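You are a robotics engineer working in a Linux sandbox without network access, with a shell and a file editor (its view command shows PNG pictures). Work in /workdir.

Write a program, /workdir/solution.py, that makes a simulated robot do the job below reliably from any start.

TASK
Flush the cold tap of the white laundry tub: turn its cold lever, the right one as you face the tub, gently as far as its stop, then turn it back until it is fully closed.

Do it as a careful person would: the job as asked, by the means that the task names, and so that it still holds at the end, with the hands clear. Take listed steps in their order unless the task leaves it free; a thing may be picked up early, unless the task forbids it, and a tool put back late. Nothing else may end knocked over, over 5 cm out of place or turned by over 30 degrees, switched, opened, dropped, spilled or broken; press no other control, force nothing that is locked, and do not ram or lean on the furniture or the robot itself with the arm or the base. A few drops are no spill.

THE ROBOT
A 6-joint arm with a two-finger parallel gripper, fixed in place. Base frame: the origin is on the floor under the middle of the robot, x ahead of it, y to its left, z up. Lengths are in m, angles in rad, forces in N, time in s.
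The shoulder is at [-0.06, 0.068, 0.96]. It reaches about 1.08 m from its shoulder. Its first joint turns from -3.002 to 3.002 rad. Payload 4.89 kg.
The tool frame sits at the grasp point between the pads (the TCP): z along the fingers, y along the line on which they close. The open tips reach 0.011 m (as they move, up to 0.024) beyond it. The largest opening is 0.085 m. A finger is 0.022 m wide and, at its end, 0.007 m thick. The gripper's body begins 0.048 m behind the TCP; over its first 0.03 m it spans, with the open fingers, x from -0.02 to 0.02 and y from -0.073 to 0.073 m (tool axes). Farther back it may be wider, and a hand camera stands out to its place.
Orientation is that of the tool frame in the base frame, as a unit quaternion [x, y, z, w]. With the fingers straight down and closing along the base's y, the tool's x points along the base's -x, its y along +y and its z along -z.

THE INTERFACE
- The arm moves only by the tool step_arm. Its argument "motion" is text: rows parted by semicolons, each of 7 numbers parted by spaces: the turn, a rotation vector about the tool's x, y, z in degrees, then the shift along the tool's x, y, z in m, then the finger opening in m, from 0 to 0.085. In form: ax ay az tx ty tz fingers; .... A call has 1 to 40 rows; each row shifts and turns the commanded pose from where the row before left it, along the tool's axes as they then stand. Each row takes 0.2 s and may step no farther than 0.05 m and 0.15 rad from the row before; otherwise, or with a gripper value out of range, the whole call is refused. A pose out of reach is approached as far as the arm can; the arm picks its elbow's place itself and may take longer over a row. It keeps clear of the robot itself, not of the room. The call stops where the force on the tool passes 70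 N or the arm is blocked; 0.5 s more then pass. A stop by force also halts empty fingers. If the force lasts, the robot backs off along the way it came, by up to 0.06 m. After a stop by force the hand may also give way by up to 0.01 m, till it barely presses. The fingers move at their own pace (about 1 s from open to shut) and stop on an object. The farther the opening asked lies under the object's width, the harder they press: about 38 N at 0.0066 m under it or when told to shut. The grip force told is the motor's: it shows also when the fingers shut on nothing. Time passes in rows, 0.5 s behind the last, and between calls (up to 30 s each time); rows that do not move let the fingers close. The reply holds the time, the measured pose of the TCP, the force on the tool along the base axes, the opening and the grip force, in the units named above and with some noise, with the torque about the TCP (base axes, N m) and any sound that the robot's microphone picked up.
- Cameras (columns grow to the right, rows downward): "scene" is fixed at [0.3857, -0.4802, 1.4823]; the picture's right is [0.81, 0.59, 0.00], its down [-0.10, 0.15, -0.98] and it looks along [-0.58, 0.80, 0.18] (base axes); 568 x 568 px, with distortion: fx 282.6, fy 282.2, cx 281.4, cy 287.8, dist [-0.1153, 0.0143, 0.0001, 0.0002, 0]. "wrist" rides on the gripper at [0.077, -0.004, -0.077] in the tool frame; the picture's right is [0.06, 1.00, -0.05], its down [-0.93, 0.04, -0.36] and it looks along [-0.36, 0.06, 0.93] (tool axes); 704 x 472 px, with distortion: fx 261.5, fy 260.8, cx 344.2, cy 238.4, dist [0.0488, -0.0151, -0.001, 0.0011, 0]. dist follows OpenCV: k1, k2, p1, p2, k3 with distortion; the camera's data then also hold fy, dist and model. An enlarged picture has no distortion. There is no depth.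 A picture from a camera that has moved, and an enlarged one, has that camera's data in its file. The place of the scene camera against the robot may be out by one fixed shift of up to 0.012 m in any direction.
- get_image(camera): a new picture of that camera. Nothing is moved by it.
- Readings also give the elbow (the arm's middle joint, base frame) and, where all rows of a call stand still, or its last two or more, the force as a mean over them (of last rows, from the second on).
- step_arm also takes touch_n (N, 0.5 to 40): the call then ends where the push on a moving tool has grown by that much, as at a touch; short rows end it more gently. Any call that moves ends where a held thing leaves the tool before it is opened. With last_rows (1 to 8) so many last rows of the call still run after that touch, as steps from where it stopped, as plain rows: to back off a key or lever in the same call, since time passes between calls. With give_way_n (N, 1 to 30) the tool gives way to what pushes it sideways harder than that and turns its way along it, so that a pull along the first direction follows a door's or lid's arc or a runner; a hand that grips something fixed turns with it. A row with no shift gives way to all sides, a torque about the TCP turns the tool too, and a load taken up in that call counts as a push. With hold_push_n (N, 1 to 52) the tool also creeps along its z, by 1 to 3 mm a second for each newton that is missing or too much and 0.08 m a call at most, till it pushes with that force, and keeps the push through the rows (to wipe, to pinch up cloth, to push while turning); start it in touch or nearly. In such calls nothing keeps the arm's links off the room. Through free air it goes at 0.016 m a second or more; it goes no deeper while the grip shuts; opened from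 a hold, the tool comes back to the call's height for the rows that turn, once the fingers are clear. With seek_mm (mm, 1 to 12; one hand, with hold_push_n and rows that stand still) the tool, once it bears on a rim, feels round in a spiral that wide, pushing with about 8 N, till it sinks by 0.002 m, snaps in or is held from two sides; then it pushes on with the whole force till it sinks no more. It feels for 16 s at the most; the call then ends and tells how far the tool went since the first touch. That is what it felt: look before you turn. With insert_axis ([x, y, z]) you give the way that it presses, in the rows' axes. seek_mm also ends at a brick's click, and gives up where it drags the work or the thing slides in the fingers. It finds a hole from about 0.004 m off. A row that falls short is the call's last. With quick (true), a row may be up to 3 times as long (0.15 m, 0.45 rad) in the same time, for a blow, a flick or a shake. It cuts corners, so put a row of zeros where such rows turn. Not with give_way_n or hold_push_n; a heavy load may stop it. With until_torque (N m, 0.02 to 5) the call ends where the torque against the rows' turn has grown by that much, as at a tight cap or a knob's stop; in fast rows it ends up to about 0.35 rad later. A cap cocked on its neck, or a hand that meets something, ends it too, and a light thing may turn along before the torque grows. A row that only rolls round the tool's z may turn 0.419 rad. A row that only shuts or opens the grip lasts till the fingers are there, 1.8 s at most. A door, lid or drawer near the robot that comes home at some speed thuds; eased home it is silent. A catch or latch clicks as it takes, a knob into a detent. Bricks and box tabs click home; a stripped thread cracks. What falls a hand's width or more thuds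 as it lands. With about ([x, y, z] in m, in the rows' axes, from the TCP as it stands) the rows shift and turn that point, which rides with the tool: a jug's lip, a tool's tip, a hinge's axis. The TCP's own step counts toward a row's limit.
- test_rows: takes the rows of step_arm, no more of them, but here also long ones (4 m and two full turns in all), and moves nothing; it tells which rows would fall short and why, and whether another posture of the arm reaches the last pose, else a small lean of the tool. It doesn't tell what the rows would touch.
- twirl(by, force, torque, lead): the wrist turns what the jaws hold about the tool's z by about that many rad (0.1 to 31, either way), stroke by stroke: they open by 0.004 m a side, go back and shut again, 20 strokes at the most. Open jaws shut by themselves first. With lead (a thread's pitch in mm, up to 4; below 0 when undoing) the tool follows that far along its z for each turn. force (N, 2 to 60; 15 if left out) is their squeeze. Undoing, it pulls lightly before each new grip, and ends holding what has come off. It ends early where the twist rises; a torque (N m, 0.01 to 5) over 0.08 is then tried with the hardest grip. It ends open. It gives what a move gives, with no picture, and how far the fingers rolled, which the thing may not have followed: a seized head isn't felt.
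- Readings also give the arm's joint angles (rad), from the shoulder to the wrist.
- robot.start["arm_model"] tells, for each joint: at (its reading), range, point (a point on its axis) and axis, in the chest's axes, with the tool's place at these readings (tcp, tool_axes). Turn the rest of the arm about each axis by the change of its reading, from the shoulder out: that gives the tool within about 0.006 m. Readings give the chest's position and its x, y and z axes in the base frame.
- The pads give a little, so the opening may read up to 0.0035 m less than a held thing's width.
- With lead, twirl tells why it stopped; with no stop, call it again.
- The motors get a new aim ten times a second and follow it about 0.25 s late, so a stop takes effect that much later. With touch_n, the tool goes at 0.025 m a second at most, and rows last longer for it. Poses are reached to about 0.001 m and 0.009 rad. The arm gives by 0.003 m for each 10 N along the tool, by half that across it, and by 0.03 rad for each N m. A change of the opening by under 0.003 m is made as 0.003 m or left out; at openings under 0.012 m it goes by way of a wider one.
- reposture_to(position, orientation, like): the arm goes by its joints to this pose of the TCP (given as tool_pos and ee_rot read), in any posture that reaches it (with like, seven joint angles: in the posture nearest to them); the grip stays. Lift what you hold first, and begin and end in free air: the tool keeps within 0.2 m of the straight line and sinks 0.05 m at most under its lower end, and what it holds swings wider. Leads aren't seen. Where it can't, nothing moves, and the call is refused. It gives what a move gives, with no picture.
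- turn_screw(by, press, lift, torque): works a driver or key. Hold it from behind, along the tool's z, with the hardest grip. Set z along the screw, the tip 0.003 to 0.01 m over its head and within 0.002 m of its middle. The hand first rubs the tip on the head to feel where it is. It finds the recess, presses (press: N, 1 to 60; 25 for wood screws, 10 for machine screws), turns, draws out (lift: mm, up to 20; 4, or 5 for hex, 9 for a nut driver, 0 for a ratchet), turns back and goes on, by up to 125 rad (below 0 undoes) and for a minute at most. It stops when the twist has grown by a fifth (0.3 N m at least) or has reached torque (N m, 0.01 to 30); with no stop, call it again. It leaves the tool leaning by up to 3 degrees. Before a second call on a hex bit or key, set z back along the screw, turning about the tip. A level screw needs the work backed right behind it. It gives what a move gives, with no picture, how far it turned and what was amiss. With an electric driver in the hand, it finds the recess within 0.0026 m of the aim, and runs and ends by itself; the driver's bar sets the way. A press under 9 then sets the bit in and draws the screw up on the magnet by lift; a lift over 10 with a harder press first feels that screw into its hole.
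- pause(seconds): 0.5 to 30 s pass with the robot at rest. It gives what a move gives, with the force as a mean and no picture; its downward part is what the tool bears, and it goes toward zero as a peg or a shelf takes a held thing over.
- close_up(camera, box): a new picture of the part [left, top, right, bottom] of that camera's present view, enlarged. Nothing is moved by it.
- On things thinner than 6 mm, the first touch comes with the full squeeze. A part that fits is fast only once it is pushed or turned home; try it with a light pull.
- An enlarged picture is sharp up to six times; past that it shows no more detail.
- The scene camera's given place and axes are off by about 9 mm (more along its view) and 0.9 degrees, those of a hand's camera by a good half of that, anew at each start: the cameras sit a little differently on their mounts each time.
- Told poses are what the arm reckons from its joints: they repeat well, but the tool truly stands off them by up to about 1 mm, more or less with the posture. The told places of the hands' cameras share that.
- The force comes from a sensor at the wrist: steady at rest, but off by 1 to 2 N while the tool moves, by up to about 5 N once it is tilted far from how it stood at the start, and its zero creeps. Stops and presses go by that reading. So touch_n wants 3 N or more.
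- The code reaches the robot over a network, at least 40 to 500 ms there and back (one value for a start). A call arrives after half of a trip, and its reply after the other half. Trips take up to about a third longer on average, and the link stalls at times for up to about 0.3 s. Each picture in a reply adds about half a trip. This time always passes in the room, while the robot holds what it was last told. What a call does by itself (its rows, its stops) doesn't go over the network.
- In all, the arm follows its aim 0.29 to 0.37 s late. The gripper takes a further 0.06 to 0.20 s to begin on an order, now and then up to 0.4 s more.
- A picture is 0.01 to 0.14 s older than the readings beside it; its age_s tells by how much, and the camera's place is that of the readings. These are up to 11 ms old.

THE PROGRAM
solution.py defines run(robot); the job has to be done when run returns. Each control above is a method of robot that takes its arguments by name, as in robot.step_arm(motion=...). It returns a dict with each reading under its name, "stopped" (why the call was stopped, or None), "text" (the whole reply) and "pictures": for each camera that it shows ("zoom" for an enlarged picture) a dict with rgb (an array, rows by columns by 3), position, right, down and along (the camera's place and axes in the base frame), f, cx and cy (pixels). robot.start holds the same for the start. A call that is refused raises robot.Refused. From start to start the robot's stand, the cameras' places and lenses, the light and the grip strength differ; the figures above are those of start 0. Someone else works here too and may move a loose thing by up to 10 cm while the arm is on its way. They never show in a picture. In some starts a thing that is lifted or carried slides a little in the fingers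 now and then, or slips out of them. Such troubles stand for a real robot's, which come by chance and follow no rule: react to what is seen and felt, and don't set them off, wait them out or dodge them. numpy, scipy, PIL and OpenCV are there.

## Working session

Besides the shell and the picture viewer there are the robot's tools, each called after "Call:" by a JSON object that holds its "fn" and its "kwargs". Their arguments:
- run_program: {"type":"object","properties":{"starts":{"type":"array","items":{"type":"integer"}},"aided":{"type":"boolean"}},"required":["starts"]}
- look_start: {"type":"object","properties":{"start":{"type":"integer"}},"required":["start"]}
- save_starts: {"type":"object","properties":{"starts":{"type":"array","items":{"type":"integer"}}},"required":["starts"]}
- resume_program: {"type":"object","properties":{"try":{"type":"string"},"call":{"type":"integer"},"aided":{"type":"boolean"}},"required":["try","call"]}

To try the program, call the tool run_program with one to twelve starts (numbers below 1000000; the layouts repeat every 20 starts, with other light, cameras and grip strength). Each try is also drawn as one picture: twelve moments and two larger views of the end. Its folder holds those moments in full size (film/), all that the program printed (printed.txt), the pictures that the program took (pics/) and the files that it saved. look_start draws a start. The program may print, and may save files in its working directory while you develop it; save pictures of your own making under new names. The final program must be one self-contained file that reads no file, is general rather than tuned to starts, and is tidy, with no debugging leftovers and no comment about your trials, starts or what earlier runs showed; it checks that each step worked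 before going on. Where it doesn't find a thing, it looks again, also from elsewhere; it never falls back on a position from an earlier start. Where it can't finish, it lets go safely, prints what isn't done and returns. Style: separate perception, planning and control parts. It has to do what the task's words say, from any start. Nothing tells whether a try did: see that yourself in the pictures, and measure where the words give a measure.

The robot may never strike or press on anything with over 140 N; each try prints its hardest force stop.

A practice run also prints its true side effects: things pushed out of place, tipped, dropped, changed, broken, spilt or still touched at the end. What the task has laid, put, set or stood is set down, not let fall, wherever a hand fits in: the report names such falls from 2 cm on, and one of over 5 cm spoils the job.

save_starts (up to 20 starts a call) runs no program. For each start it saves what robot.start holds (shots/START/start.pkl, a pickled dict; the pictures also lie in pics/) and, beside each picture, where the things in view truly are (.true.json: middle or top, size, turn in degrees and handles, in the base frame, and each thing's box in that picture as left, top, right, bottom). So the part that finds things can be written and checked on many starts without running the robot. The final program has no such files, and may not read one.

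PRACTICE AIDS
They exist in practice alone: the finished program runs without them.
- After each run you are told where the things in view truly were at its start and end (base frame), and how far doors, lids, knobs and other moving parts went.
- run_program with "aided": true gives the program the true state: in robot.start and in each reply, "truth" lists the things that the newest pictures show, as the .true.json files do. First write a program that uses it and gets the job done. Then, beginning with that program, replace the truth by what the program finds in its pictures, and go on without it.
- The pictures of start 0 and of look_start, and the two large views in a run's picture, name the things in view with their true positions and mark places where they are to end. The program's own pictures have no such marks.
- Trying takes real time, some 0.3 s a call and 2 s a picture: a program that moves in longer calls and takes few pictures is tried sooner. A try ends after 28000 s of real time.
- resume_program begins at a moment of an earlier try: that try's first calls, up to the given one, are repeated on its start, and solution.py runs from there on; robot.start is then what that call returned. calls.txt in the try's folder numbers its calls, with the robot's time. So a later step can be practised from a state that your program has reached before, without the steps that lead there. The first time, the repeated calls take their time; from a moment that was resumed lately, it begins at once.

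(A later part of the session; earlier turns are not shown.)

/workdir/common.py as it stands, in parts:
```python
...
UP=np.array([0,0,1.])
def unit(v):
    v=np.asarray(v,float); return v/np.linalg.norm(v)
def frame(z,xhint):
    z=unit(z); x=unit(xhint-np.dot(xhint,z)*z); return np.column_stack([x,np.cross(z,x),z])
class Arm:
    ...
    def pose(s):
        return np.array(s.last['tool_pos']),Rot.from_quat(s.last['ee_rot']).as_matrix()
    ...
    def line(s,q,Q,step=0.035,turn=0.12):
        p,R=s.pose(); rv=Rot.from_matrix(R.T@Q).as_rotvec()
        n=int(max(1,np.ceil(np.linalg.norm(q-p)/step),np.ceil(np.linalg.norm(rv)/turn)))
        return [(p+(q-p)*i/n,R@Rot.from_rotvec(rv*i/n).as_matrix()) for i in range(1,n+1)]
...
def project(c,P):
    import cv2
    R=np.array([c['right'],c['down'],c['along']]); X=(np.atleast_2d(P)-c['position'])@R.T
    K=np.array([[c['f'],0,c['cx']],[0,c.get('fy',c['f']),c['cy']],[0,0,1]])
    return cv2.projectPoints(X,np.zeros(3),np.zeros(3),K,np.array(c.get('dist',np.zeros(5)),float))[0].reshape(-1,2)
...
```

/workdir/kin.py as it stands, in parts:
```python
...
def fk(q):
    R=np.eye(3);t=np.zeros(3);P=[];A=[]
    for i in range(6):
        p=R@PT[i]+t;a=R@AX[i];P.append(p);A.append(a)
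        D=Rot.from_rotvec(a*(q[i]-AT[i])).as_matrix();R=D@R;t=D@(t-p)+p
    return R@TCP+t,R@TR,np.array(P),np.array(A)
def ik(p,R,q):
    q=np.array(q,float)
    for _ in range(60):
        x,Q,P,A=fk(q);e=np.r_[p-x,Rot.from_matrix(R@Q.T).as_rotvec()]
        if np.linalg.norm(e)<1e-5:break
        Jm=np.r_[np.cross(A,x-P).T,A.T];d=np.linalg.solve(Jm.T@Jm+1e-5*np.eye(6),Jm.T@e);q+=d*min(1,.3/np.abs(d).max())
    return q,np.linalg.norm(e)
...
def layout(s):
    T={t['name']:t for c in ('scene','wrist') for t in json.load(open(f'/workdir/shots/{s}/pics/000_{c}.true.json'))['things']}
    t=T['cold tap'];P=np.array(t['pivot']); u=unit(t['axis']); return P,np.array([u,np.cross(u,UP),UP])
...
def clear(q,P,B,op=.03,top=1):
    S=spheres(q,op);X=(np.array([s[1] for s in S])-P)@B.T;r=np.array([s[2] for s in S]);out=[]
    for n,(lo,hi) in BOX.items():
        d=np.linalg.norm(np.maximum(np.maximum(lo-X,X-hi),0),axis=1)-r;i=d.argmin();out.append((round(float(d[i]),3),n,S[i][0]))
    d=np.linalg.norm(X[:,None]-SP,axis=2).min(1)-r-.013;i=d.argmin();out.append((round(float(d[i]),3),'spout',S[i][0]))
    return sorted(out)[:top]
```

```bash
cd /workdir; cat > k3.py <<'E'
from kin import *
rng=np.random.default_rng(0)
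def mount(s):
    d=pickle.load(open(f'shots/{s}/start.pkl','rb'));c=d['pictures']['wrist'];R=Rot.from_quat(d['ee_rot']).as_matrix()
    return R.T@(c['position']-d['tool_pos']),Rot.from_matrix(R.T@np.column_stack([c['right'],c['down'],c['along']])).as_matrix()
def campose(m,c,t,roll):
    a=unit(t-c);d=Rot.from_rotvec(a*np.radians(roll)).apply(unit(UP-a*a[2]));Q=np.column_stack([np.cross(d,a),d,a])@m[1].T
    return c-Q@m[0],Q
def travel(q,pose,P,B,op=.085,n=8):
    p,R,_,_=fk(q);rv=Rot.from_matrix(R.T@pose[1]).as_rotvec();w=(9,)
    for s in np.linspace(0,1,n+1)[1:]:
        q,e=ik(p+(pose[0]-p)*s,R@Rot.from_rotvec(rv*s).as_matrix(),q);w=min(w,clear(q,P,B,op)[0])
        if e>1e-3 or (q<RG[:,0]).any() or (q>RG[:,1]).any(): w=(-1,'ik')
    return q,w
def lookout(m,h):
    d=np.array([np.cos(np.radians(h)),np.sin(np.radians(h)),0]);c=np.array([.06,0,1.2])+.34*d
    return campose(m,c,c+d*np.cos(.55)-UP*np.sin(.55),0)
def fork(P,B,th,out=0):
    u,f,_=B;a,b,l=np.radians([th,28+th*29/85,12])
    r=np.cos(a)*UP+np.sin(a)*f;bk=np.cos(l)*(np.cos(b)*UP+np.sin(b)*f)+np.sin(l)*u
    return P+.0305*u+(.073+out)*r+0.009*bk,frame(-bk,u)
VIEWS=[((.20,.20,.12),0),((.10,.23,.15),45),((.17,.17,.15),-30),((.21,.13,.20),-90),((.13,.15,.21),-90)]
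if __name__=='__main__':
  for s in (0,3,6,9,11,13,16):
    P,B=layout(s);m=mount(s);W=[]
    while len(W)<8:
        a=np.radians(rng.uniform(20,140));r=rng.uniform(.35,.62);p=np.array([.06+r*np.cos(a),r*np.sin(a),rng.uniform(1.1,1.31)])
        q,e=ik(p,TR,[a-.3,0,1.5,1.5,1.57,a-.3]);c0=clear(q,P,B,.085)[0]
        if c0[0]<.01:continue
        q,w1=travel(q,(np.array([.06+min(r,.38)*np.cos(a),min(r,.38)*np.sin(a),p[2]]),TR),P,B,n=3)
        q,w2=travel(q,lookout(m,90),P,B);W.append((w2,w1,c0))
    print(s,min(W),q)
    q0=q
    for h in (110,75,130):
        q,w=travel(q,lookout(m,h),P,B);print('   lookout',h,q,w)
    q=q0;C=P+.03*B[0];poses=[lookout(m,90)]
    for c,roll in VIEWS:
        poses.append(campose(m,C+np.array(c)@B,C+.04*UP,roll));q,w=travel(q,poses[-1],P,B);print('   view',c,roll,q,w)
    poses.append(fork(P,B,0,.05));q,w=travel(q,poses[-1],P,B,.045);print('   hover',q,w)
    rows=[np.c_[np.zeros((6,3)),np.diag([1/.003]*3+[1/.006]*3)]]
    for p,Q in poses:
        v=C-p-Q@m[0];d=unit(v);N=np.eye(3)-np.outer(d,d)
        rows.append(np.c_[N,-N@Q,N@np.cross(v,Q.T).T]/.0004)
    Jm=np.vstack(rows);print('   sd mm',1e3*np.sqrt(np.diag(B@np.linalg.inv(Jm.T@Jm)[:3,:3]@B.T)))
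E
python k3.py
```

```text
0 ((0.144, 'cab', 'w3'), (0.069, 'cab', 'w2'), (0.043, 'cab', 'w2')) [ 1.135 -0.501  2.107  2.228  1.356 -0.296]
   lookout 110 [ 1.484 -0.501  2.107  2.228  1.356 -0.296] (0.207, 'rimF', 'upper')
   lookout 75 [ 0.873 -0.501  2.107  2.228  1.356 -0.296] (0.157, 'cab', 'knuckle')
   lookout 130 [ 1.833 -0.501  2.107  2.228  1.356 -0.296] (0.183, 'rimF', 'upper')
   view (0.2, 0.2, 0.12) 0 [ 1.085  0.218  2.078  3.188  1.271 -0.215] (0.111, 'rail', 'knuckle')
   view (0.1, 0.23, 0.15) 45 [1.175 0.253 1.99  3.105 1.369 0.816] (0.113, 'rail', 'knuckle')
   view (0.17, 0.17, 0.15) -30 [ 1.254  0.288  1.906  3.057  1.591 -0.621] (0.095, 'spout', 'knuckle')
   view (0.21, 0.13, 0.2) -90 [ 1.154  0.275  2.099  3.452  1.413 -1.824] (0.105, 'wall', 'finger')
   view (0.13, 0.15, 0.21) -90 [ 1.412  0.378  1.838  3.136  1.909 -1.559] (0.083, 'spout', 'w3')
   hover [ 1.288  0.594  1.259  2.378  1.635 -1.088] (0.013, 'wall', 'finger')
   sd mm [0.461 0.632 0.577]
3 ((0.076, 'cab', 'knuckle'), (0.053, 'cab', 'knuckle'), (0.049, 'cab', 'knuckle')) [ 1.146 -0.443  2.04   2.081  1.367 -0.399]
   lookout 110 [ 1.495 -0.443  2.04   2.081  1.367 -0.399] (0.154, 'cab', 'knuckle')
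   lookout 75 [ 0.884 -0.443  2.04   2.081  1.367 -0.399] (0.062, 'cab', 'finger')
   lookout 130 [ 1.844 -0.443  2.04   2.081  1.367 -0.399] (0.1, 'cab', 'finger')
   view (0.2, 0.2, 0.12) 0 [ 1.373  0.274  1.948  3.006  1.413 -0.185] (0.09, 'cab', 'w1')
   view (0.1, 0.23, 0.15) 45 [1.412 0.335 1.882 3.041 1.364 0.83 ] (0.088, 'cab', 'w1')
   view (0.17, 0.17, 0.15) -30 [ 1.527  0.373  1.731  2.819  1.768 -0.551] (0.087, 'cab', 'w1')
   view (0.21, 0.13, 0.2) -90 [ 1.503  0.381  1.956  3.4    1.788 -1.777] (0.098, 'wall', 'finger')
   view (0.13, 0.15, 0.21) -90 [ 1.686  0.509  1.632  2.941  2.187 -1.472] (0.075, 'spout', 'w3')
   hover [ 1.504  0.667  1.139  2.318  1.704 -0.967] (0.013, 'wall', 'finger')
   sd mm [0.589 0.765 0.608]
6 ((0.175, 'cab', 'w3'), (0.09, 'cab', 'w1'), (0.038, 'cab', 'w1')) [ 1.126 -0.427  2.021  2.052  1.349 -0.309]
   lookout 110 [ 1.476 -0.427  2.021  2.052  1.349 -0.309] (0.205, 'rimF', 'upper')
   lookout 75 [ 0.865 -0.427  2.021  2.052  1.349 -0.309] (0.138, 'cab', 'knuckle')
   lookout 130 [ 1.825 -0.427  2.021  2.052  1.349 -0.309] (0.183, 'rimF', 'upper')
   view (0.2, 0.2, 0.12) 0 [ 1.055  0.182  2.062  2.979  1.283 -0.203] (0.104, 'rail', 'knuckle')
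   view (0.1, 0.23, 0.15) 45 [1.096 0.244 2.033 3.068 1.219 0.821] (0.103, 'cab', 'w1')
   view (0.17, 0.17, 0.15) -30 [ 1.244  0.273  1.867  2.846  1.676 -0.538] (0.093, 'wall', 'finger')
   view (0.21, 0.13, 0.2) -90 [ 1.223  0.292  2.088  3.441  1.693 -1.728] (0.094, 'wall', 'finger')
   view (0.13, 0.15, 0.21) -90 [ 1.44   0.413  1.792  3.028  2.131 -1.429] (0.068, 'spout', 'w3')
   hover [ 1.259  0.551  1.345  2.418  1.655 -1.052] (0.013, 'wall', 'finger')
   sd mm [0.514 0.727 0.628]
9 ((0.08, 'cab', 'knuckle'), (0.031, 'cab', 'knuckle'), (0.011, 'cab', 'knuckle')) [ 1.119 -0.468  2.053  2.096  1.307 -0.359]
   lookout 110 [ 1.468 -0.468  2.053  2.096  1.307 -0.359] (0.162, 'cab', 'knuckle')
   lookout 75 [ 0.858 -0.468  2.053  2.096  1.307 -0.359] (0.04, 'cab', 'knuckle')
   lookout 130 [ 1.818 -0.468  2.053  2.096  1.307 -0.359] (0.086, 'cab', 'knuckle')
   view (0.2, 0.2, 0.12) 0 [ 1.292  0.077  2.173  3.049  1.269 -0.224] (0.113, 'rail', 'knuckle')
   view (0.1, 0.23, 0.15) 45 [1.361 0.147 2.116 3.126 1.29  0.821] (0.108, 'spout', 'finger')
   view (0.17, 0.17, 0.15) -30 [ 1.488  0.171  1.976  2.894  1.648 -0.575] (0.094, 'spout', 'knuckle')
   view (0.21, 0.13, 0.2) -90 [ 1.443  0.167  2.193  3.39   1.642 -1.777] (0.105, 'wall', 'finger')
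   view (0.13, 0.15, 0.21) -90 [ 1.685  0.301  1.894  2.991  2.091 -1.453] (0.077, 'spout', 'w3')
   hover [ 1.499  0.473  1.431  2.424  1.67  -1.027] (0.013, 'wall', 'finger')
   sd mm [0.608 0.766 0.622]
11 ((0.16, 'cab', 'knuckle'), (0.148, 'cab', 'w1'), (0.115, 'spout', 'knuckle')) [ 1.117 -0.458  2.057  2.101  1.323 -0.374]
   lookout 110 [ 1.466 -0.458  2.057  2.101  1.323 -0.374] (0.163, 'rimF', 'upper')
   lookout 75 [ 0.855 -0.458  2.057  2.101  1.323 -0.374] (0.056, 'cab', 'knuckle')
   lookout 130 [ 1.815 -0.458  2.057  2.101  1.323 -0.374] (0.102, 'cab', 'knuckle')
   view (0.2, 0.2, 0.12) 0 [ 1.245  0.125  2.176  3.081  1.252 -0.273] (0.108, 'rail', 'knuckle')
   view (0.1, 0.23, 0.15) 45 [1.314 0.189 2.128 3.15  1.256 0.772] (0.109, 'spout', 'finger')
   view (0.17, 0.17, 0.15) -30 [ 1.441  0.208  1.986  2.941  1.634 -0.62 ] (0.095, 'spout', 'knuckle')
   view (0.21, 0.13, 0.2) -90 [ 1.396  0.22   2.189  3.457  1.611 -1.813] (0.098, 'wall', 'finger')
   view (0.13, 0.15, 0.21) -90 [ 1.64   0.337  1.904  3.07   2.072 -1.506] (0.075, 'spout', 'w3')
   hover [ 1.468  0.49   1.449  2.461  1.654 -1.055] (0.013, 'wall', 'finger')
   sd mm [0.588 0.764 0.612]
13 ((0.116, 'cab', 'knuckle'), (0.05, 'cab', 'knuckle'), (0.026, 'cab', 'knuckle')) [ 1.125 -0.443  2.036  2.07   1.314 -0.342]
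   lookout 110 [ 1.474 -0.443  2.036  2.07   1.314 -0.342] (0.207, 'cab', 'knuckle')
   lookout 75 [ 0.863 -0.443  2.036  2.07   1.314 -0.342] (0.105, 'cab', 'finger')
   lookout 130 [ 1.823 -0.443  2.036  2.07   1.314 -0.342] (0.148, 'cab', 'knuckle')
   view (0.2, 0.2, 0.12) 0 [ 1.267  0.282  1.93   2.982  1.28  -0.201] (0.104, 'cab', 'w1')
   view (0.1, 0.23, 0.15) 45 [1.312 0.346 1.882 3.072 1.257 0.832] (0.102, 'cab', 'w1')
   view (0.17, 0.17, 0.15) -30 [ 1.433  0.367  1.729  2.812  1.65  -0.562] (0.092, 'spout', 'knuckle')
   view (0.21, 0.13, 0.2) -90 [ 1.407  0.364  1.956  3.348  1.68  -1.754] (0.1, 'wall', 'finger')
   view (0.13, 0.15, 0.21) -90 [ 1.607  0.487  1.65   2.935  2.096 -1.454] (0.072, 'spout', 'w3')
   hover [ 1.444  0.673  1.13   2.324  1.663 -1.039] (0.013, 'wall', 'finger')
   sd mm [0.594 0.781 0.627]
16 ((0.102, 'cab', 'knuckle'), (0.088, 'cab', 'knuckle'), (0.088, 'cab', 'knuckle')) [ 1.084 -0.462  2.058  2.116  1.227 -0.382]
   lookout 110 [ 1.433 -0.462  2.058  2.116  1.227 -0.382] (0.168, 'rimF', 'upper')
   lookout 75 [ 0.822 -0.462  2.058  2.116  1.227 -0.382] (0.1, 'cab', 'knuckle')
   lookout 130 [ 1.782 -0.462  2.058  2.116  1.227 -0.382] (0.147, 'cab', 'knuckle')
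   view (0.2, 0.2, 0.12) 0 [ 1.127  0.144  2.122  3.067  1.141 -0.28 ] (0.115, 'rail', 'knuckle')
   view (0.1, 0.23, 0.15) 45 [1.202 0.218 2.091 3.221 1.214 0.788] (0.114, 'spout', 'finger')
   view (0.17, 0.17, 0.15) -30 [ 1.326  0.214  1.931  2.896  1.52  -0.638] (0.094, 'spout', 'knuckle')
   view (0.21, 0.13, 0.2) -90 [ 1.297  0.193  2.139  3.304  1.553 -1.812] (0.101, 'wall', 'finger')
   view (0.13, 0.15, 0.21) -90 [ 1.537  0.324  1.85   2.945  1.993 -1.486] (0.07, 'spout', 'w3')
   hover [ 1.375  0.513  1.386  2.423  1.643 -1.074] (0.013, 'wall', 'finger')
   sd mm [0.569 0.738 0.63 ]
```

```bash
cd /workdir; cat common.py > solution.py; cat >> solution.py <<'E'
class Arm2(Arm):
    cmd=None
    def pose(s): return s.cmd or Arm.pose(s)
    def go(s,q,Q,op=None,step=0.035,turn=0.12,**k):
        if op is not None: s.op=op
        s.last=s.r.step_arm(motion=s.rows(s.line(np.array(q,float),Q,step,turn)+[(q,Q)]*2,s.op),**k)
        s.cmd=(q,Q);p,R=Arm.pose(s)
        print('go err %.4f %.2f'%(np.linalg.norm(p-q),np.degrees(Rot.from_matrix(R.T@Q).magnitude())),s.last['stopped'],s.last['force'])
    def campose(s,c,t,roll):
        a=unit(t-c);d=Rot.from_rotvec(a*np.radians(roll)).apply(unit(UP-a*a[2]));Q=Rot.from_matrix(np.column_stack([np.cross(d,a),d,a])@s.cR.T).as_matrix()
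        return c-Q@s.cp,Q
VIEWS=[((.20,.20,.12),0),((.10,.23,.15),45),((.17,.17,.15),-30),((.21,.13,.20),-90),((.13,.15,.21),-90)]
def run(robot):
    A=Arm2(robot)
    T=robot.start['truth']
    T=T['things'] if isinstance(T,dict) else T
    t=[x for x in T if x['name']=='cold tap'][0]
    P=np.array(t['pivot']); u=unit(t['axis']); f=np.cross(u,UP);B=np.array([u,f,UP]);C=P+.03*u
    out=[]
    def snap(z):
        w=robot.get_image(camera='wrist')['pictures']['wrist']
        x,y=project(w,C)[0];H,W=w['rgb'].shape[:2]
        r=robot.close_up(camera='wrist',box=[int(x-W/2/z),int(y-H/2/z),int(x+W/2/z),int(y+H/2/z)])
        out.append((w,r['pictures']['zoom'],Arm.pose(A)))
        return r
    def fork(th,out=0):
        a,b,l=np.radians([th,28+th*29/85,12])
        r=np.cos(a)*UP+np.sin(a)*f;bk=np.cos(l)*(np.cos(b)*UP+np.sin(b)*f)+np.sin(l)*u
        return P+.0305*u+(.073+out)*r+0.009*bk,frame(-bk,u)
    p,R=A.pose();d=p-[.06,0,p[2]];r=np.linalg.norm(d)
    A.go(p-d*max(0,1-.38/r),R)
    for h in (115,95):
        d=np.array([np.cos(np.radians(h)),np.sin(np.radians(h)),0]);c=np.array([.06,0,1.2])+.34*d
        A.go(*A.campose(c,c+d*np.cos(.55)-UP*np.sin(.55),0));r=snap(6)
    print(list(r))
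    for c,roll in VIEWS:
        A.go(*A.campose(C+np.array(c)@B,C+.04*UP,roll));snap(6)
    A.go(*fork(0,.06),op=.045);snap(4)
    pickle.dump((t,out),open('views.pkl','wb'))
E
cp solution.py collect.py
```

```text
(no output)
```

Call:
{"fn": "run_program", "kwargs": {"starts": [0,2,3,4,6,9,12,14,15,16,19,23], "aided": true}}

```text
start 0: the program crashed; ended at 3 s after 4 calls; force stops 0; side effects: none; picture: runs/005_start0/film.png
truly, at the start (base frame, m): cold tap middle [0.172, 0.832, 0.933], turned to -0.0 degrees (shut 0.0, open 85.0); tap spout middle [0.072, 0.827, 1.133], turned to 0.0 degrees (shut 0.0, open 60.0)
truly, at the end (base frame, m): cold tap middle [0.172, 0.832, 0.933], turned to -0.0 degrees (shut 0.0, open 85.0); tap spout middle [0.072, 0.827, 1.133], turned to 0.0 degrees (shut 0.0, open 60.0)
truly, parts that move: cold tap turns from 0 (shut) to 85 (open) degrees: -0 at the start, -0 to -0 on the way, -0 at the end; tap spout turns from 0 (shut) to 60 (open) degrees: 0 at the start, 0 to 0 on the way, 0 at the end
go err 0.0184 0.11 None [-0.5, 0.5, -0.7]
go err 0.2879 115.10 None [-0.3, 0.0, -0.7]
Traceback (most recent call last):
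  File "solution.py", line 79, in run
    A.go(*A.campose(c,c+d*np.cos(.55)-UP*np.sin(.55),0));r=snap(6)
                                                           ~~~~^^^
  File "solution.py", line 68, in snap
    r=robot.close_up(camera='wrist',box=[int(x-W/2/z),int(y-H/2/z),int(x+W/2/z),int(y+H/2/z)])
Refused: 729 is not a number from 0 to 704

start 2: the program crashed; ended at 3 s after 4 calls; force stops 0; side effects: none; picture: runs/005_start2/film.png
truly, at the start (base frame, m): cold tap middle [0.003, 0.836, 0.94], turned to -0.0 degrees (shut 0.0, open 85.0); first aid cabinet door middle [0.402, 0.332, 1.439], turned to 0.0 degrees (shut 0.0, open 105.0)
truly, at the end (base frame, m): cold tap middle [0.003, 0.836, 0.94], turned to -0.0 degrees (shut 0.0, open 85.0); first aid cabinet door middle [0.402, 0.332, 1.439], turned to 0.0 degrees (shut 0.0, open 105.0)
truly, parts that move: cold tap turns from 0 (shut) to 85 (open) degrees: -0 at the start, -0 to -0 on the way, -0 at the end; first aid cabinet door turns from 0 (shut) to 105 (open) degrees: 0 at the start, 0 to 0 on the way, 0 at the end
go err 0.0001 0.00 None [0.0, 0.0, 0.0]
go err 0.3554 119.46 None [0.4, -0.2, 0.1]
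Traceback (most recent call last):
  File "solution.py", line 79, in run
    A.go(*A.campose(c,c+d*np.cos(.55)-UP*np.sin(.55),0));r=snap(6)
                                                           ~~~~^^^
  File "solution.py", line 68, in snap
    r=robot.close_up(camera='wrist',box=[int(x-W/2/z),int(y-H/2/z),int(x+W/2/z),int(y+H/2/z)])
Refused: -73 is not a number from 0 to 472

start 3: the program crashed; ended at 3 s after 4 calls; force stops 0; side effects: none; picture: runs/005_start3/film.png
truly, at the start (base frame, m): cold tap middle [0.011, 0.863, 0.933], turned to -0.0 degrees (shut 0.0, open 85.0); first aid cabinet door middle [0.412, 0.36, 1.432], turned to 0.0 degrees (shut 0.0, open 105.0); hand towel middle [0.418, 0.43, 0.894], its own corners [[0.516, 0.343, 0.766], [0.335, 0.526, 0.769], [0.328, 0.513, 0.775], [0.505, 0.339, 0.778]], 8% lying open
truly, at the end (base frame, m): cold tap middle [0.011, 0.863, 0.933], turned to -0.0 degrees (shut 0.0, open 85.0); first aid cabinet door middle [0.412, 0.36, 1.432], turned to 0.0 degrees (shut 0.0, open 105.0); hand towel middle [0.418, 0.43, 0.894], its own corners [[0.516, 0.343, 0.766], [0.335, 0.526, 0.769], [0.328, 0.513, 0.775], [0.505, 0.339, 0.778]], 8% lying open
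truly, parts that move: cold tap turns from 0 (shut) to 85 (open) degrees: -0 at the start, -0 to -0 on the way, -0 at the end; first aid cabinet door turns from 0 (shut) to 105 (open) degrees: 0 at the start, 0 to 0 on the way, 0 at the end
go err 0.0161 0.11 None [0.2, 0.4, 0.0]
go err 0.2487 118.36 None [0.1, 0.4, -0.1]
Traceback (most recent call last):
  File "solution.py", line 79, in run
    A.go(*A.campose(c,c+d*np.cos(.55)-UP*np.sin(.55),0));r=snap(6)
                                                           ~~~~^^^
  File "solution.py", line 68, in snap
    r=robot.close_up(camera='wrist',box=[int(x-W/2/z),int(y-H/2/z),int(x+W/2/z),int(y+H/2/z)])
Refused: 707 is not a number from 0 to 704

start 4: the program crashed; ended at 2 s after 4 calls; force stops 0; side effects: none; picture: runs/005_start4/film.png
truly, at the start (base frame, m): cold tap middle [0.027, 0.812, 0.934], turned to -0.0 degrees (shut 0.0, open 85.0); tap spout middle [-0.072, 0.798, 1.133], turned to 0.0 degrees (shut 0.0, open 60.0); hot tap middle [-0.067, 0.899, 0.934], turned to 0.0 degrees (shut 0.0, open 85.0)
truly, at the end (base frame, m): cold tap middle [0.027, 0.812, 0.934], turned to -0.0 degrees (shut 0.0, open 85.0); tap spout middle [-0.072, 0.798, 1.133], turned to 0.0 degrees (shut 0.0, open 60.0)
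truly, parts that move: cold tap turns from 0 (shut) to 85 (open) degrees: -0 at the start, -0 to -0 on the way, -0 at the end; tap spout turns from 0 (shut) to 60 (open) degrees: 0 at the start, 0 to 0 on the way, 0 at the end; hot tap turns from 0 (shut) to 85 (open) degrees: 0 at the start, 0 to 0 on the way, 0 at the end
go err 0.0482 0.11 None [-0.2, 0.4, -0.2]
go err 0.1246 115.64 None [0.0, 0.4, -0.1]
Traceback (most recent call last):
  File "solution.py", line 79, in run
    A.go(*A.campose(c,c+d*np.cos(.55)-UP*np.sin(.55),0));r=snap(6)
                                                           ~~~~^^^
  File "solution.py", line 68, in snap
    r=robot.close_up(camera='wrist',box=[int(x-W/2/z),int(y-H/2/z),int(x+W/2/z),int(y+H/2/z)])
Refused: 723 is not a number from 0 to 704

start 6: the program crashed; ended at 3 s after 4 calls; force stops 0; side effects: none; picture: runs/005_start6/film.png
truly, at the start (base frame, m): cold tap middle [0.195, 0.807, 0.928], turned to -0.0 degrees (shut 0.0, open 85.0); hand towel middle [0.535, 0.32, 0.889], its own corners [[0.62, 0.219, 0.761], [0.467, 0.427, 0.765], [0.458, 0.415, 0.77], [0.608, 0.217, 0.773]], 8% lying open; first aid cabinet door middle [0.519, 0.252, 1.427], turned to 0.0 degrees (shut 0.0, open 105.0)
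truly, at the end (base frame, m): cold tap middle [0.195, 0.807, 0.928], turned to -0.0 degrees (shut 0.0, open 85.0); hand towel middle [0.535, 0.32, 0.889], its own corners [[0.62, 0.219, 0.761], [0.467, 0.427, 0.765], [0.458, 0.415, 0.77], [0.608, 0.217, 0.773]], 8% lying open; first aid cabinet door middle [0.519, 0.252, 1.427], turned to 0.0 degrees (shut 0.0, open 105.0)
truly, parts that move: cold tap turns from 0 (shut) to 85 (open) degrees: -0 at the start, -0 to -0 on the way, -0 at the end; first aid cabinet door turns from 0 (shut) to 105 (open) degrees: 0 at the start, 0 to 0 on the way, 0 at the end
go err 0.0004 0.00 None [0.3, 0.2, -0.2]
go err 0.3990 108.39 None [-0.1, 0.0, 0.0]
Traceback (most recent call last):
  File "solution.py", line 79, in run
    A.go(*A.campose(c,c+d*np.cos(.55)-UP*np.sin(.55),0));r=snap(6)
                                                           ~~~~^^^
  File "solution.py", line 68, in snap
    r=robot.close_up(camera='wrist',box=[int(x-W/2/z),int(y-H/2/z),int(x+W/2/z),int(y+H/2/z)])
Refused: 785 is not a number from 0 to 704

start 9: the program crashed; ended at 8 s after 13 calls; force stops 0; side effects: none; picture: runs/005_start9/film.png
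truly, at the start (base frame, m): cold tap middle [0.0, 0.785, 0.94], turned to -0.0 degrees (shut 0.0, open 85.0); tap spout middle [-0.099, 0.766, 1.14], turned to 0.0 degrees (shut 0.0, open 60.0)
truly, at the end (base frame, m): cold tap middle [0.0, 0.785, 0.94], turned to -0.0 degrees (shut 0.0, open 85.0); tap spout middle [-0.099, 0.766, 1.14], turned to 0.0 degrees (shut 0.0, open 60.0)
truly, parts that move: cold tap turns from 0 (shut) to 85 (open) degrees: -0 at the start, -0 to -0 on the way, -0 at the end; tap spout turns from 0 (shut) to 60 (open) degrees: 0 at the start, 0 to 0 on the way, 0 at the end
go err 0.0154 0.00 None [0.4, -0.3, 0.4]
go err 0.1772 116.21 None [0.6, -0.4, 0.0]
go err 0.0701 97.48 None [0.5, -0.2, -0.4]
['stopped', 'text', '6.11 times; it has an f, cx and cy of its own', 'truth', 'pictures']
go err 0.2741 102.78 None [0.4, 0.4, -0.1]
go err 0.2677 102.97 None [0.3, -0.4, 0.0]
Traceback (most recent call last):
  File "solution.py", line 82, in run
    A.go(*A.campose(C+np.array(c)@B,C+.04*UP,roll));snap(6)
                                                    ~~~~^^^
  File "solution.py", line 68, in snap
    r=robot.close_up(camera='wrist',box=[int(x-W/2/z),int(y-H/2/z),int(x+W/2/z),int(y+H/2/z)])
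Refused: -256 is not a number from 0 to 472

start 12: the program crashed; ended at 3 s after 4 calls; force stops 0; side effects: none; picture: runs/005_start12/film.png
truly, at the start (base frame, m): cold tap middle [0.094, 0.816, 0.931], turned to -0.0 degrees (shut 0.0, open 85.0); tap spout middle [-0.007, 0.809, 1.13], turned to 0.0 degrees (shut 0.0, open 60.0); first aid cabinet door middle [0.465, 0.291, 1.43], turned to 0.0 degrees (shut 0.0, open 105.0)
truly, at the end (base frame, m): cold tap middle [0.094, 0.816, 0.931], turned to -0.0 degrees (shut 0.0, open 85.0); first aid cabinet door middle [0.465, 0.291, 1.43], turned to 0.0 degrees (shut 0.0, open 105.0); tap spout middle [-0.007, 0.809, 1.13], turned to 0.0 degrees (shut 0.0, open 60.0)
truly, parts that move: cold tap turns from 0 (shut) to 85 (open) degrees: -0 at the start, -0 to -0 on the way, -0 at the end; tap spout turns from 0 (shut) to 60 (open) degrees: 0 at the start, 0 to 0 on the way, 0 at the end; first aid cabinet door turns from 0 (shut) to 105 (open) degrees: 0 at the start, 0 to 0 on the way, 0 at the end
go err 0.0132 0.11 None [-0.4, 0.1, 0.2]
go err 0.2493 121.38 None [-0.7, -0.3, 0.3]
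Traceback (most recent call last):
  File "solution.py", line 79, in run
    A.go(*A.campose(c,c+d*np.cos(.55)-UP*np.sin(.55),0));r=snap(6)
                                                           ~~~~^^^
  File "solution.py", line 68, in snap
    r=robot.close_up(camera='wrist',box=[int(x-W/2/z),int(y-H/2/z),int(x+W/2/z),int(y+H/2/z)])
Refused: 736 is not a number from 0 to 704

start 14: the program crashed; ended at 8 s after 13 calls; force stops 0; side effects: none; picture: runs/005_start14/film.png
truly, at the start (base frame, m): cold tap middle [0.1, 0.827, 0.928], turned to 0.0 degrees (shut 0.0, open 85.0); tap spout middle [-0.001, 0.823, 1.127], turned to 0.0 degrees (shut 0.0, open 60.0); soap dispenser push pad middle [0.027, 0.847, 1.309], slid to -0.0 (shut 0.0, open 0.012)
truly, at the end (base frame, m): cold tap middle [0.1, 0.827, 0.928], turned to 0.0 degrees (shut 0.0, open 85.0); tap spout middle [-0.001, 0.823, 1.127], turned to 0.0 degrees (shut 0.0, open 60.0)
truly, parts that move: cold tap turns from 0 (shut) to 85 (open) degrees: 0 at the start, 0 to 0 on the way, 0 at the end; tap spout turns from 0 (shut) to 60 (open) degrees: 0 at the start, 0 to 0 on the way, 0 at the end; soap dispenser push pad slides from 0 (shut) to 12 (open) mm: -0 at the start, -0 to -0 on the way, -0 at the end
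go err 0.0206 0.11 None [-0.1, 0.1, -0.1]
go err 0.1726 119.67 None [0.1, 0.0, -0.3]
go err 0.0500 100.82 None [0.3, -0.1, -0.2]
['stopped', 'text', '6.12 times; it has an f, cx and cy of its own', 'truth', 'pictures']
go err 0.2951 97.34 None [0.1, -0.3, 0.3]
go err 0.2784 97.21 None [-0.2, -0.6, -0.3]
Traceback (most recent call last):
  File "solution.py", line 82, in run
    A.go(*A.campose(C+np.array(c)@B,C+.04*UP,roll));snap(6)
                                                    ~~~~^^^
  File "solution.py", line 68, in snap
    r=robot.close_up(camera='wrist',box=[int(x-W/2/z),int(y-H/2/z),int(x+W/2/z),int(y+H/2/z)])
Refused: -188 is not a number from 0 to 472

start 15: the program crashed; ended at 9 s after 13 calls; force stops 0; side effects: none; picture: runs/005_start15/film.png
truly, at the start (base frame, m): cold tap middle [0.108, 0.838, 0.936], turned to 0.0 degrees (shut 0.0, open 85.0)
truly, at the end (base frame, m): cold tap middle [0.108, 0.838, 0.936], turned to 0.0 degrees (shut 0.0, open 85.0)
truly, parts that move: cold tap turns from 0 (shut) to 85 (open) degrees: 0 at the start, 0 to 0 on the way, 0 at the end
go err 0.1236 0.11 None [-0.6, 0.3, 0.4]
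go err 0.1227 102.28 None [-0.3, -0.3, 0.8]
go err 0.2770 83.54 None [-0.5, -0.4, 1.1]
['stopped', 'text', '5.78 times; it has an f, cx and cy of its own', 'truth', 'pictures']
go err 0.4537 81.65 None [-0.6, -0.3, 1.1]
go err 0.4111 81.77 None [-0.8, 0.5, 0.5]
Traceback (most recent call last):
  File "solution.py", line 82, in run
    A.go(*A.campose(C+np.array(c)@B,C+.04*UP,roll));snap(6)
                                                    ~~~~^^^
  File "solution.py", line 68, in snap
    r=robot.close_up(camera='wrist',box=[int(x-W/2/z),int(y-H/2/z),int(x+W/2/z),int(y+H/2/z)])
Refused: 748 is not a number from 0 to 704

start 16: the program crashed; ended at 10 s after 13 calls; force stops 0; side effects: none; picture: runs/005_start16/film.png
truly, at the start (base frame, m): cold tap middle [0.095, 0.804, 0.934], turned to -0.0 degrees (shut 0.0, open 85.0); tap spout middle [-0.005, 0.792, 1.134], turned to 0.0 degrees (shut 0.0, open 60.0)
truly, at the end (base frame, m): cold tap middle [0.095, 0.804, 0.934], turned to -0.0 degrees (shut 0.0, open 85.0); tap spout middle [-0.005, 0.792, 1.134], turned to 0.0 degrees (shut 0.0, open 60.0)
truly, parts that move: cold tap turns from 0 (shut) to 85 (open) degrees: -0 at the start, -0 to -0 on the way, -0 at the end; tap spout turns from 0 (shut) to 60 (open) degrees: 0 at the start, 0 to 0 on the way, 0 at the end
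go err 0.0668 0.00 None [-0.4, -0.2, 0.0]
go err 0.0570 117.26 None [-0.8, -0.4, -0.5]
go err 0.1177 98.72 None [0.0, 0.0, -0.5]
['stopped', 'text', '6.04 times; it has an f, cx and cy of its own', 'truth', 'pictures']
go err 0.3026 101.21 None [-0.3, 0.0, -0.2]
go err 0.2785 101.08 None [-0.5, -0.2, -0.2]
Traceback (most recent call last):
  File "solution.py", line 82, in run
    A.go(*A.campose(C+np.array(c)@B,C+.04*UP,roll));snap(6)
                                                    ~~~~^^^
  File "solution.py", line 68, in snap
    r=robot.close_up(camera='wrist',box=[int(x-W/2/z),int(y-H/2/z),int(x+W/2/z),int(y+H/2/z)])
Refused: 778 is not a number from 0 to 704

start 19: the program crashed; ended at 3 s after 4 calls; force stops 0; side effects: none; picture: runs/005_start19/film.png
truly, at the start (base frame, m): cold tap middle [0.076, 0.8, 0.939], turned to -0.0 degrees (shut 0.0, open 85.0); hand towel middle [0.481, 0.364, 0.9], its own corners [[0.578, 0.276, 0.773], [0.398, 0.46, 0.776], [0.391, 0.447, 0.781], [0.566, 0.272, 0.784]], 8% lying open; first aid cabinet door middle [0.474, 0.294, 1.438], turned to 0.0 degrees (shut 0.0, open 105.0)
truly, at the end (base frame, m): cold tap middle [0.076, 0.8, 0.939], turned to -0.0 degrees (shut 0.0, open 85.0); hand towel middle [0.481, 0.364, 0.9], its own corners [[0.578, 0.276, 0.773], [0.398, 0.46, 0.776], [0.391, 0.447, 0.781], [0.566, 0.272, 0.784]], 8% lying open; first aid cabinet door middle [0.474, 0.294, 1.438], turned to 0.0 degrees (shut 0.0, open 105.0)
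truly, parts that move: cold tap turns from 0 (shut) to 85 (open) degrees: -0 at the start, -0 to -0 on the way, -0 at the end; first aid cabinet door turns from 0 (shut) to 105 (open) degrees: 0 at the start, 0 to 0 on the way, 0 at the end
go err 0.0001 0.00 None [0.1, -0.1, -0.3]
go err 0.4094 116.04 None [0.4, 0.1, -0.3]
Traceback (most recent call last):
  File "solution.py", line 79, in run
    A.go(*A.campose(c,c+d*np.cos(.55)-UP*np.sin(.55),0));r=snap(6)
                                                           ~~~~^^^
  File "solution.py", line 68, in snap
    r=robot.close_up(camera='wrist',box=[int(x-W/2/z),int(y-H/2/z),int(x+W/2/z),int(y+H/2/z)])
Refused: 1082 is not a number from 0 to 704

start 23: the program crashed; ended at 9 s after 10 calls; force stops 0; side effects: none; picture: runs/005_start23/film.png
truly, at the start (base frame, m): cold tap middle [0.011, 0.863, 0.933], turned to -0.0 degrees (shut 0.0, open 85.0); tap spout middle [-0.089, 0.851, 1.132], turned to 0.0 degrees (shut 0.0, open 60.0)
truly, at the end (base frame, m): cold tap middle [0.011, 0.863, 0.933], turned to -0.0 degrees (shut 0.0, open 85.0)
truly, parts that move: cold tap turns from 0 (shut) to 85 (open) degrees: -0 at the start, -0 to -0 on the way, -0 at the end; tap spout turns from 0 (shut) to 60 (open) degrees: 0 at the start, 0 to 0 on the way, 0 at the end
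go err 0.1151 0.16 None [0.3, 0.0, 0.5]
go err 0.1155 105.37 None [0.9, -0.5, -0.3]
go err 0.2604 86.64 None [0.6, -0.3, 0.2]
['stopped', 'text', '6.09 times; it has an f, cx and cy of its own', 'truth', 'pictures']
go err 0.3052 86.45 None [-0.4, -0.9, 0.3]
Traceback (most recent call last):
  File "solution.py", line 82, in run
    A.go(*A.campose(C+np.array(c)@B,C+.04*UP,roll));snap(6)
                                                    ~~~~^^^
  File "solution.py", line 68, in snap
    r=robot.close_up(camera='wrist',box=[int(x-W/2/z),int(y-H/2/z),int(x+W/2/z),int(y+H/2/z)])
Refused: 739 is not a number from 0 to 704
```

```bash
cd /workdir; cut -c1-900 runs/005_start15/calls.txt | head -5; sed -i "s/s.last\['stopped'\],s.last\['force'\])$/s.last['text'])/" solution.py; grep -n "go err" solution.py
```

```text
1 1.0 s step_arm
2 2.4 s step_arm
3 2.5 s get_image
4 2.7 s close_up
5 3.8 s step_arm
28:        print('go err %.4f %.2f'%(np.linalg.norm(p-q),np.degrees(Rot.from_matrix(R.T@Q).magnitude())),s.last['stopped'],s.last['force'],s.last['joint angles'],list(s.last['pictures']))
53:        print('go err %.4f %.2f'%(np.linalg.norm(p-q),np.degrees(Rot.from_matrix(R.T@Q).magnitude())),s.last['text'])
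```

Call:
{"fn": "run_program", "kwargs": {"starts": [4], "aided": true}}

```text
start 4: the program crashed; ended at 2 s after 4 calls; force stops 0; side effects: none; picture: runs/006_start4/film.png
truly, at the start (base frame, m): cold tap middle [0.027, 0.812, 0.934], turned to -0.0 degrees (shut 0.0, open 85.0); tap spout middle [-0.072, 0.798, 1.133], turned to 0.0 degrees (shut 0.0, open 60.0); hot tap middle [-0.067, 0.899, 0.934], turned to 0.0 degrees (shut 0.0, open 85.0)
truly, at the end (base frame, m): cold tap middle [0.027, 0.812, 0.934], turned to -0.0 degrees (shut 0.0, open 85.0); tap spout middle [-0.072, 0.798, 1.133], turned to 0.0 degrees (shut 0.0, open 60.0)
truly, parts that move: cold tap turns from 0 (shut) to 85 (open) degrees: -0 at the start, -0 to -0 on the way, -0 at the end; tap spout turns from 0 (shut) to 60 (open) degrees: 0 at the start, 0 to 0 on the way, 0 at the end; hot tap turns from 0 (shut) to 85 (open) degrees: 0 at the start, 0 to 0 on the way, 0 at the end
go err 0.0482 0.11 clock: 1.3
tool_pos: [-0.0232, 0.42, 1.1211]
ee_rot: [0.0, 1.0, 0.002, 0.0]
force: [-0.2, 0.4, -0.2]
torque: [-0.06, -0.03, 0.01]
opening: 0.0853
grip_force: 0.0
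joint angles: [1.447, -0.202, 0.0, 1.808, 1.607, 1.569, 1.447]
elbow: [0.0431, -0.0839, 1.376]
out of reach, approached as far as the arm can: row 3 (row 3: the arm would meet the robot's body; short by 0.013 m and 0.0 rad)
joints allow a turn about the tool's z of: [1.571, -4.363]
chest position: [-0.0001, 0.0001, 0.9601]
chest axes: [[1.0, 0.0, 0.0], [0.0, 1.0, 0.0], [0.0, 0.0, 1.0]]
go err 0.1246 115.64 clock: 2.2
tool_pos: [-0.0232, 0.4201, 1.1211]
ee_rot: [-0.004, 1.0, 0.001, 0.0]
force: [0.0, 0.4, -0.1]
torque: [-0.05, -0.01, -0.01]
opening: 0.0853
grip_force: 0.1
joint angles: [1.449, -0.202, 0.0, 1.808, 1.607, 1.571, 1.438]
elbow: [0.0431, -0.0839, 1.376]
out of reach, approached as far as the arm can: row 1 (row 1: the arm would meet the robot's body; short by 0.007 m and 0.105 rad)
joints allow a turn about the tool's z of: [1.571, -4.363]
chest position: [-0.0001, 0.0001, 0.9601]
chest axes: [[1.0, 0.0, 0.0], [0.0, 1.0, 0.0], [0.0, 0.0, 1.0]]
Traceback (most recent call last):
  File "solution.py", line 79, in run
    A.go(*A.campose(c,c+d*np.cos(.55)-UP*np.sin(.55),0));r=snap(6)
                                                           ~~~~^^^
  File "solution.py", line 68, in snap
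    r=robot.close_up(camera='wrist',box=[int(x-W/2/z),int(y-H/2/z),int(x+W/2/z),int(y+H/2/z)])
Refused: 723 is not a number from 0 to 704
```

```bash
cd /workdir; cat common.py > solution.py; cat >> solution.py <<'E'
def run(robot):
    A=Arm(robot);p,R=A.pose()
    for h in range(30,160,10):
        d=np.array([np.cos(np.radians(h)),np.sin(np.radians(h)),0])
        poses=[(np.array([.06,.7,1.15]),R)]+[(np.array([.06,0,1.15])+r*d,R) for r in np.arange(.60,.27,-.01)]
        r=robot.test_rows(motion=A.rows(poses,.085))
        print(h,r['text'][:170])
    print(r)
    print(robot.test_rows(motion=A.rows(poses[:1],.085)))
E
```

```text
(no output)
```

Call:
{"fn": "run_program", "kwargs": {"starts": [4], "aided": true}}

```text
start 4: the program ran to its end; ended at 1 s after 14 calls; force stops 0; side effects: none; picture: runs/007_start4/film.png
truly, at the start (base frame, m): cold tap middle [0.027, 0.812, 0.934], turned to -0.0 degrees (shut 0.0, open 85.0); tap spout middle [-0.072, 0.798, 1.133], turned to 0.0 degrees (shut 0.0, open 60.0); hot tap middle [-0.067, 0.899, 0.934], turned to 0.0 degrees (shut 0.0, open 85.0)
truly, at the end (base frame, m): cold tap middle [0.027, 0.812, 0.934], turned to -0.0 degrees (shut 0.0, open 85.0); tap spout middle [-0.072, 0.798, 1.133], turned to 0.0 degrees (shut 0.0, open 60.0); hot tap middle [-0.067, 0.899, 0.934], turned to 0.0 degrees (shut 0.0, open 85.0)
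truly, parts that move: cold tap turns from 0 (shut) to 85 (open) degrees: -0 at the start, -0 to -0 on the way, -0 at the end; tap spout turns from 0 (shut) to 60 (open) degrees: 0 at the start, 0 to 0 on the way, 0 at the end; hot tap turns from 0 (shut) to 85 (open) degrees: 0 at the start, 0 to 0 on the way, 0 at the end
hort by 0.01 m and 0.0
130 would fall short: row 12, 13, 14, 15, 16, 17, 18, 19, 20, 21, 22, 23, 24, 25, 26, 27, 28, 29, 30, 31, 32, 33, 34 (row 12: the arm would meet the robot's body; short by 0.
140 would fall short: row 2, 3, 4, 5, 6, 7, 8, 9, 10, 11, 12, 13, 14, 15, 16, 17, 18, 19, 20, 21, 22, 23, 24, 25, 26, 27, 28, 29, 30, 31, 32, 33, 34 (row 2: the arm would mee
150 would fall short: row 2, 3, 4, 5, 6, 7, 8, 9, 10, 11, 12, 13, 14, 15, 16, 17, 18, 19, 20, 21, 22, 23, 24, 25, 26, 27, 28, 29, 30, 31, 32, 33, 34 (row 2: the arm would mee
{'stopped': None, 'text': "would fall short: row 2, 3, 4, 5, 6, 7, 8, 9, 10, 11, 12, 13, 14, 15, 16, 17, 18, 19, 20, 21, 22, 23, 24, 25, 26, 27, 28, 29, 30, 31, 32, 33, 34 (row 2: the arm would meet the robot's body; short by 0.135 m and 0.0 rad; another posture of the arm reaches the last pose)", 'would fall short': "row 2, 3, 4, 5, 6, 7, 8, 9, 10, 11, 12, 13, 14, 15, 16, 17, 18, 19, 20, 21, 22, 23, 24, 25, 26, 27, 28, 29, 30, 31, 32, 33, 34 (row 2: the arm would meet the robot's body; short by 0.135 m and 0.0 rad; another posture of the arm reaches the last pose)", 'truth': [{'name': 'cold tap', 'centre': [0.027, 0.812, 0.934], 'handles': [[0.033, 0.807, 0.978]], 'moves': 'turns', 'axis': [0.74, -0.68, 0.0], 'pivot': [0.01, 0.828, 0.914], 'now': -0.0, 'shut_open': [0.0, 85.0]}, {'name': 'tap spout', 'centre': [-0.072, 0.798, 1.133], 'handles': [[-0.148, 0.716, 1.096]], 'moves': 'turns', 'axis': [0.0, 0.0, 1.0],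 'pivot': [-0.02, 0.855, 0.954], 'now': 0.0, 'shut_open': [0.0, 60.0]}, {'name': 'hot tap', 'centre': [-0.067, 0.899, 0.934], 'handles': [[-0.073, 0.904, 0.978]], 'moves': 'turns', 'axis': [0.74, -0.68, 0.0], 'pivot': [-0.05, 0.883, 0.914], 'now': 0.0, 'shut_open': [0.0, 85.0]}], 'pictures': {}}
{'stopped': None, 'text': 'every row is in reach', 'every row is in reach': '', 'truth': [{'name': 'cold tap', 'centre': [0.027, 0.812, 0.934], 'handles': [[0.033, 0.807, 0.978]], 'moves': 'turns', 'axis': [0.74, -0.68, 0.0], 'pivot': [0.01, 0.828, 0.914], 'now': -0.0, 'shut_open': [0.0, 85.0]}, {'name': 'tap spout', 'centre': [-0.072, 0.798, 1.133], 'handles': [[-0.148, 0.716, 1.096]], 'moves': 'turns', 'axis': [0.0, 0.0, 1.0], 'pivot': [-0.02, 0.855, 0.954], 'now': 0.0, 'shut_open': [0.0, 60.0]}, {'name': 'hot tap', 'centre': [-0.067, 0.899, 0.934], 'handles': [[-0.073, 0.904, 0.978]], 'moves': 'turns', 'axis': [0.74, -0.68, 0.0], 'pivot': [-0.05, 0.883, 0.914], 'now': 0.0, 'shut_open': [0.0, 85.0]}], 'pictures': {}}
```

```bash
cd /workdir; cat > k4.py <<'E'
from kin import *
import re
for l in open('runs/007_start4/printed.txt'):
    m=re.match(r'(\d+) would fall short: row (\d+)',l)
    if not m: print(l[:40]);continue
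    a=np.radians(int(m[1]));r=.6-.01*(int(m[2])-3)
    q,e=ik(np.array([.06+r*np.cos(a),r*np.sin(a),1.15]),TR,[a-.3,0,1.5,1.5,1.57,a-.3]);x,R,P,A=fk(q)
    print(m[1],round(r,2),q,P[2],P[2]+.131*A[2])
E
python k4.py
```

```text
30 every row is in reach

40 every row is in reach

50 every row is in reach

60 0.38 [ 0.686 -0.325  1.821  1.497  1.57   0.687] [-0.049 -0.081  1.363] [-0.132  0.021  1.363]
70 0.4 [ 0.88  -0.273  1.786  1.514  1.571  0.88 ] [-0.018 -0.084  1.369] [-0.119 -0.     1.369]
80 0.4 [ 1.055 -0.273  1.786  1.514  1.571  1.055] [-0.003 -0.096  1.369] [-0.117 -0.032  1.369]
90 0.4 [ 1.229 -0.273  1.786  1.514  1.571  1.23 ] [ 0.015 -0.106  1.369] [-0.108 -0.062  1.369]
100 0.43 [ 1.429 -0.197  1.729  1.533  1.571  1.429] [ 0.041 -0.082  1.377] [-0.088 -0.063  1.377]
110 0.45 [ 1.618 -0.148  1.689  1.542  1.571  1.618] [ 0.056 -0.063  1.38 ] [-0.075 -0.069  1.38 ]
120 0.48 [ 1.812 -0.073  1.624  1.551  1.571  1.812] [ 0.061 -0.032  1.384] [-0.067 -0.063  1.384]
130 0.51 [ 2.004 -0.     1.553  1.554  1.572  2.004] [ 0.054 -0.003  1.385] [-0.065 -0.058  1.385]
140 0.61 [2.222 0.246 1.274 1.521 1.572 2.223] [-0.008  0.078  1.372] [-0.112 -0.001  1.372]
150 0.61 [2.397 0.246 1.274 1.52  1.572 2.398] [-0.021  0.065  1.372] [-0.11  -0.031  1.372]
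{'stopped': None, 'text': "would fall sh
{'stopped': None, 'text': 'every row is 
```

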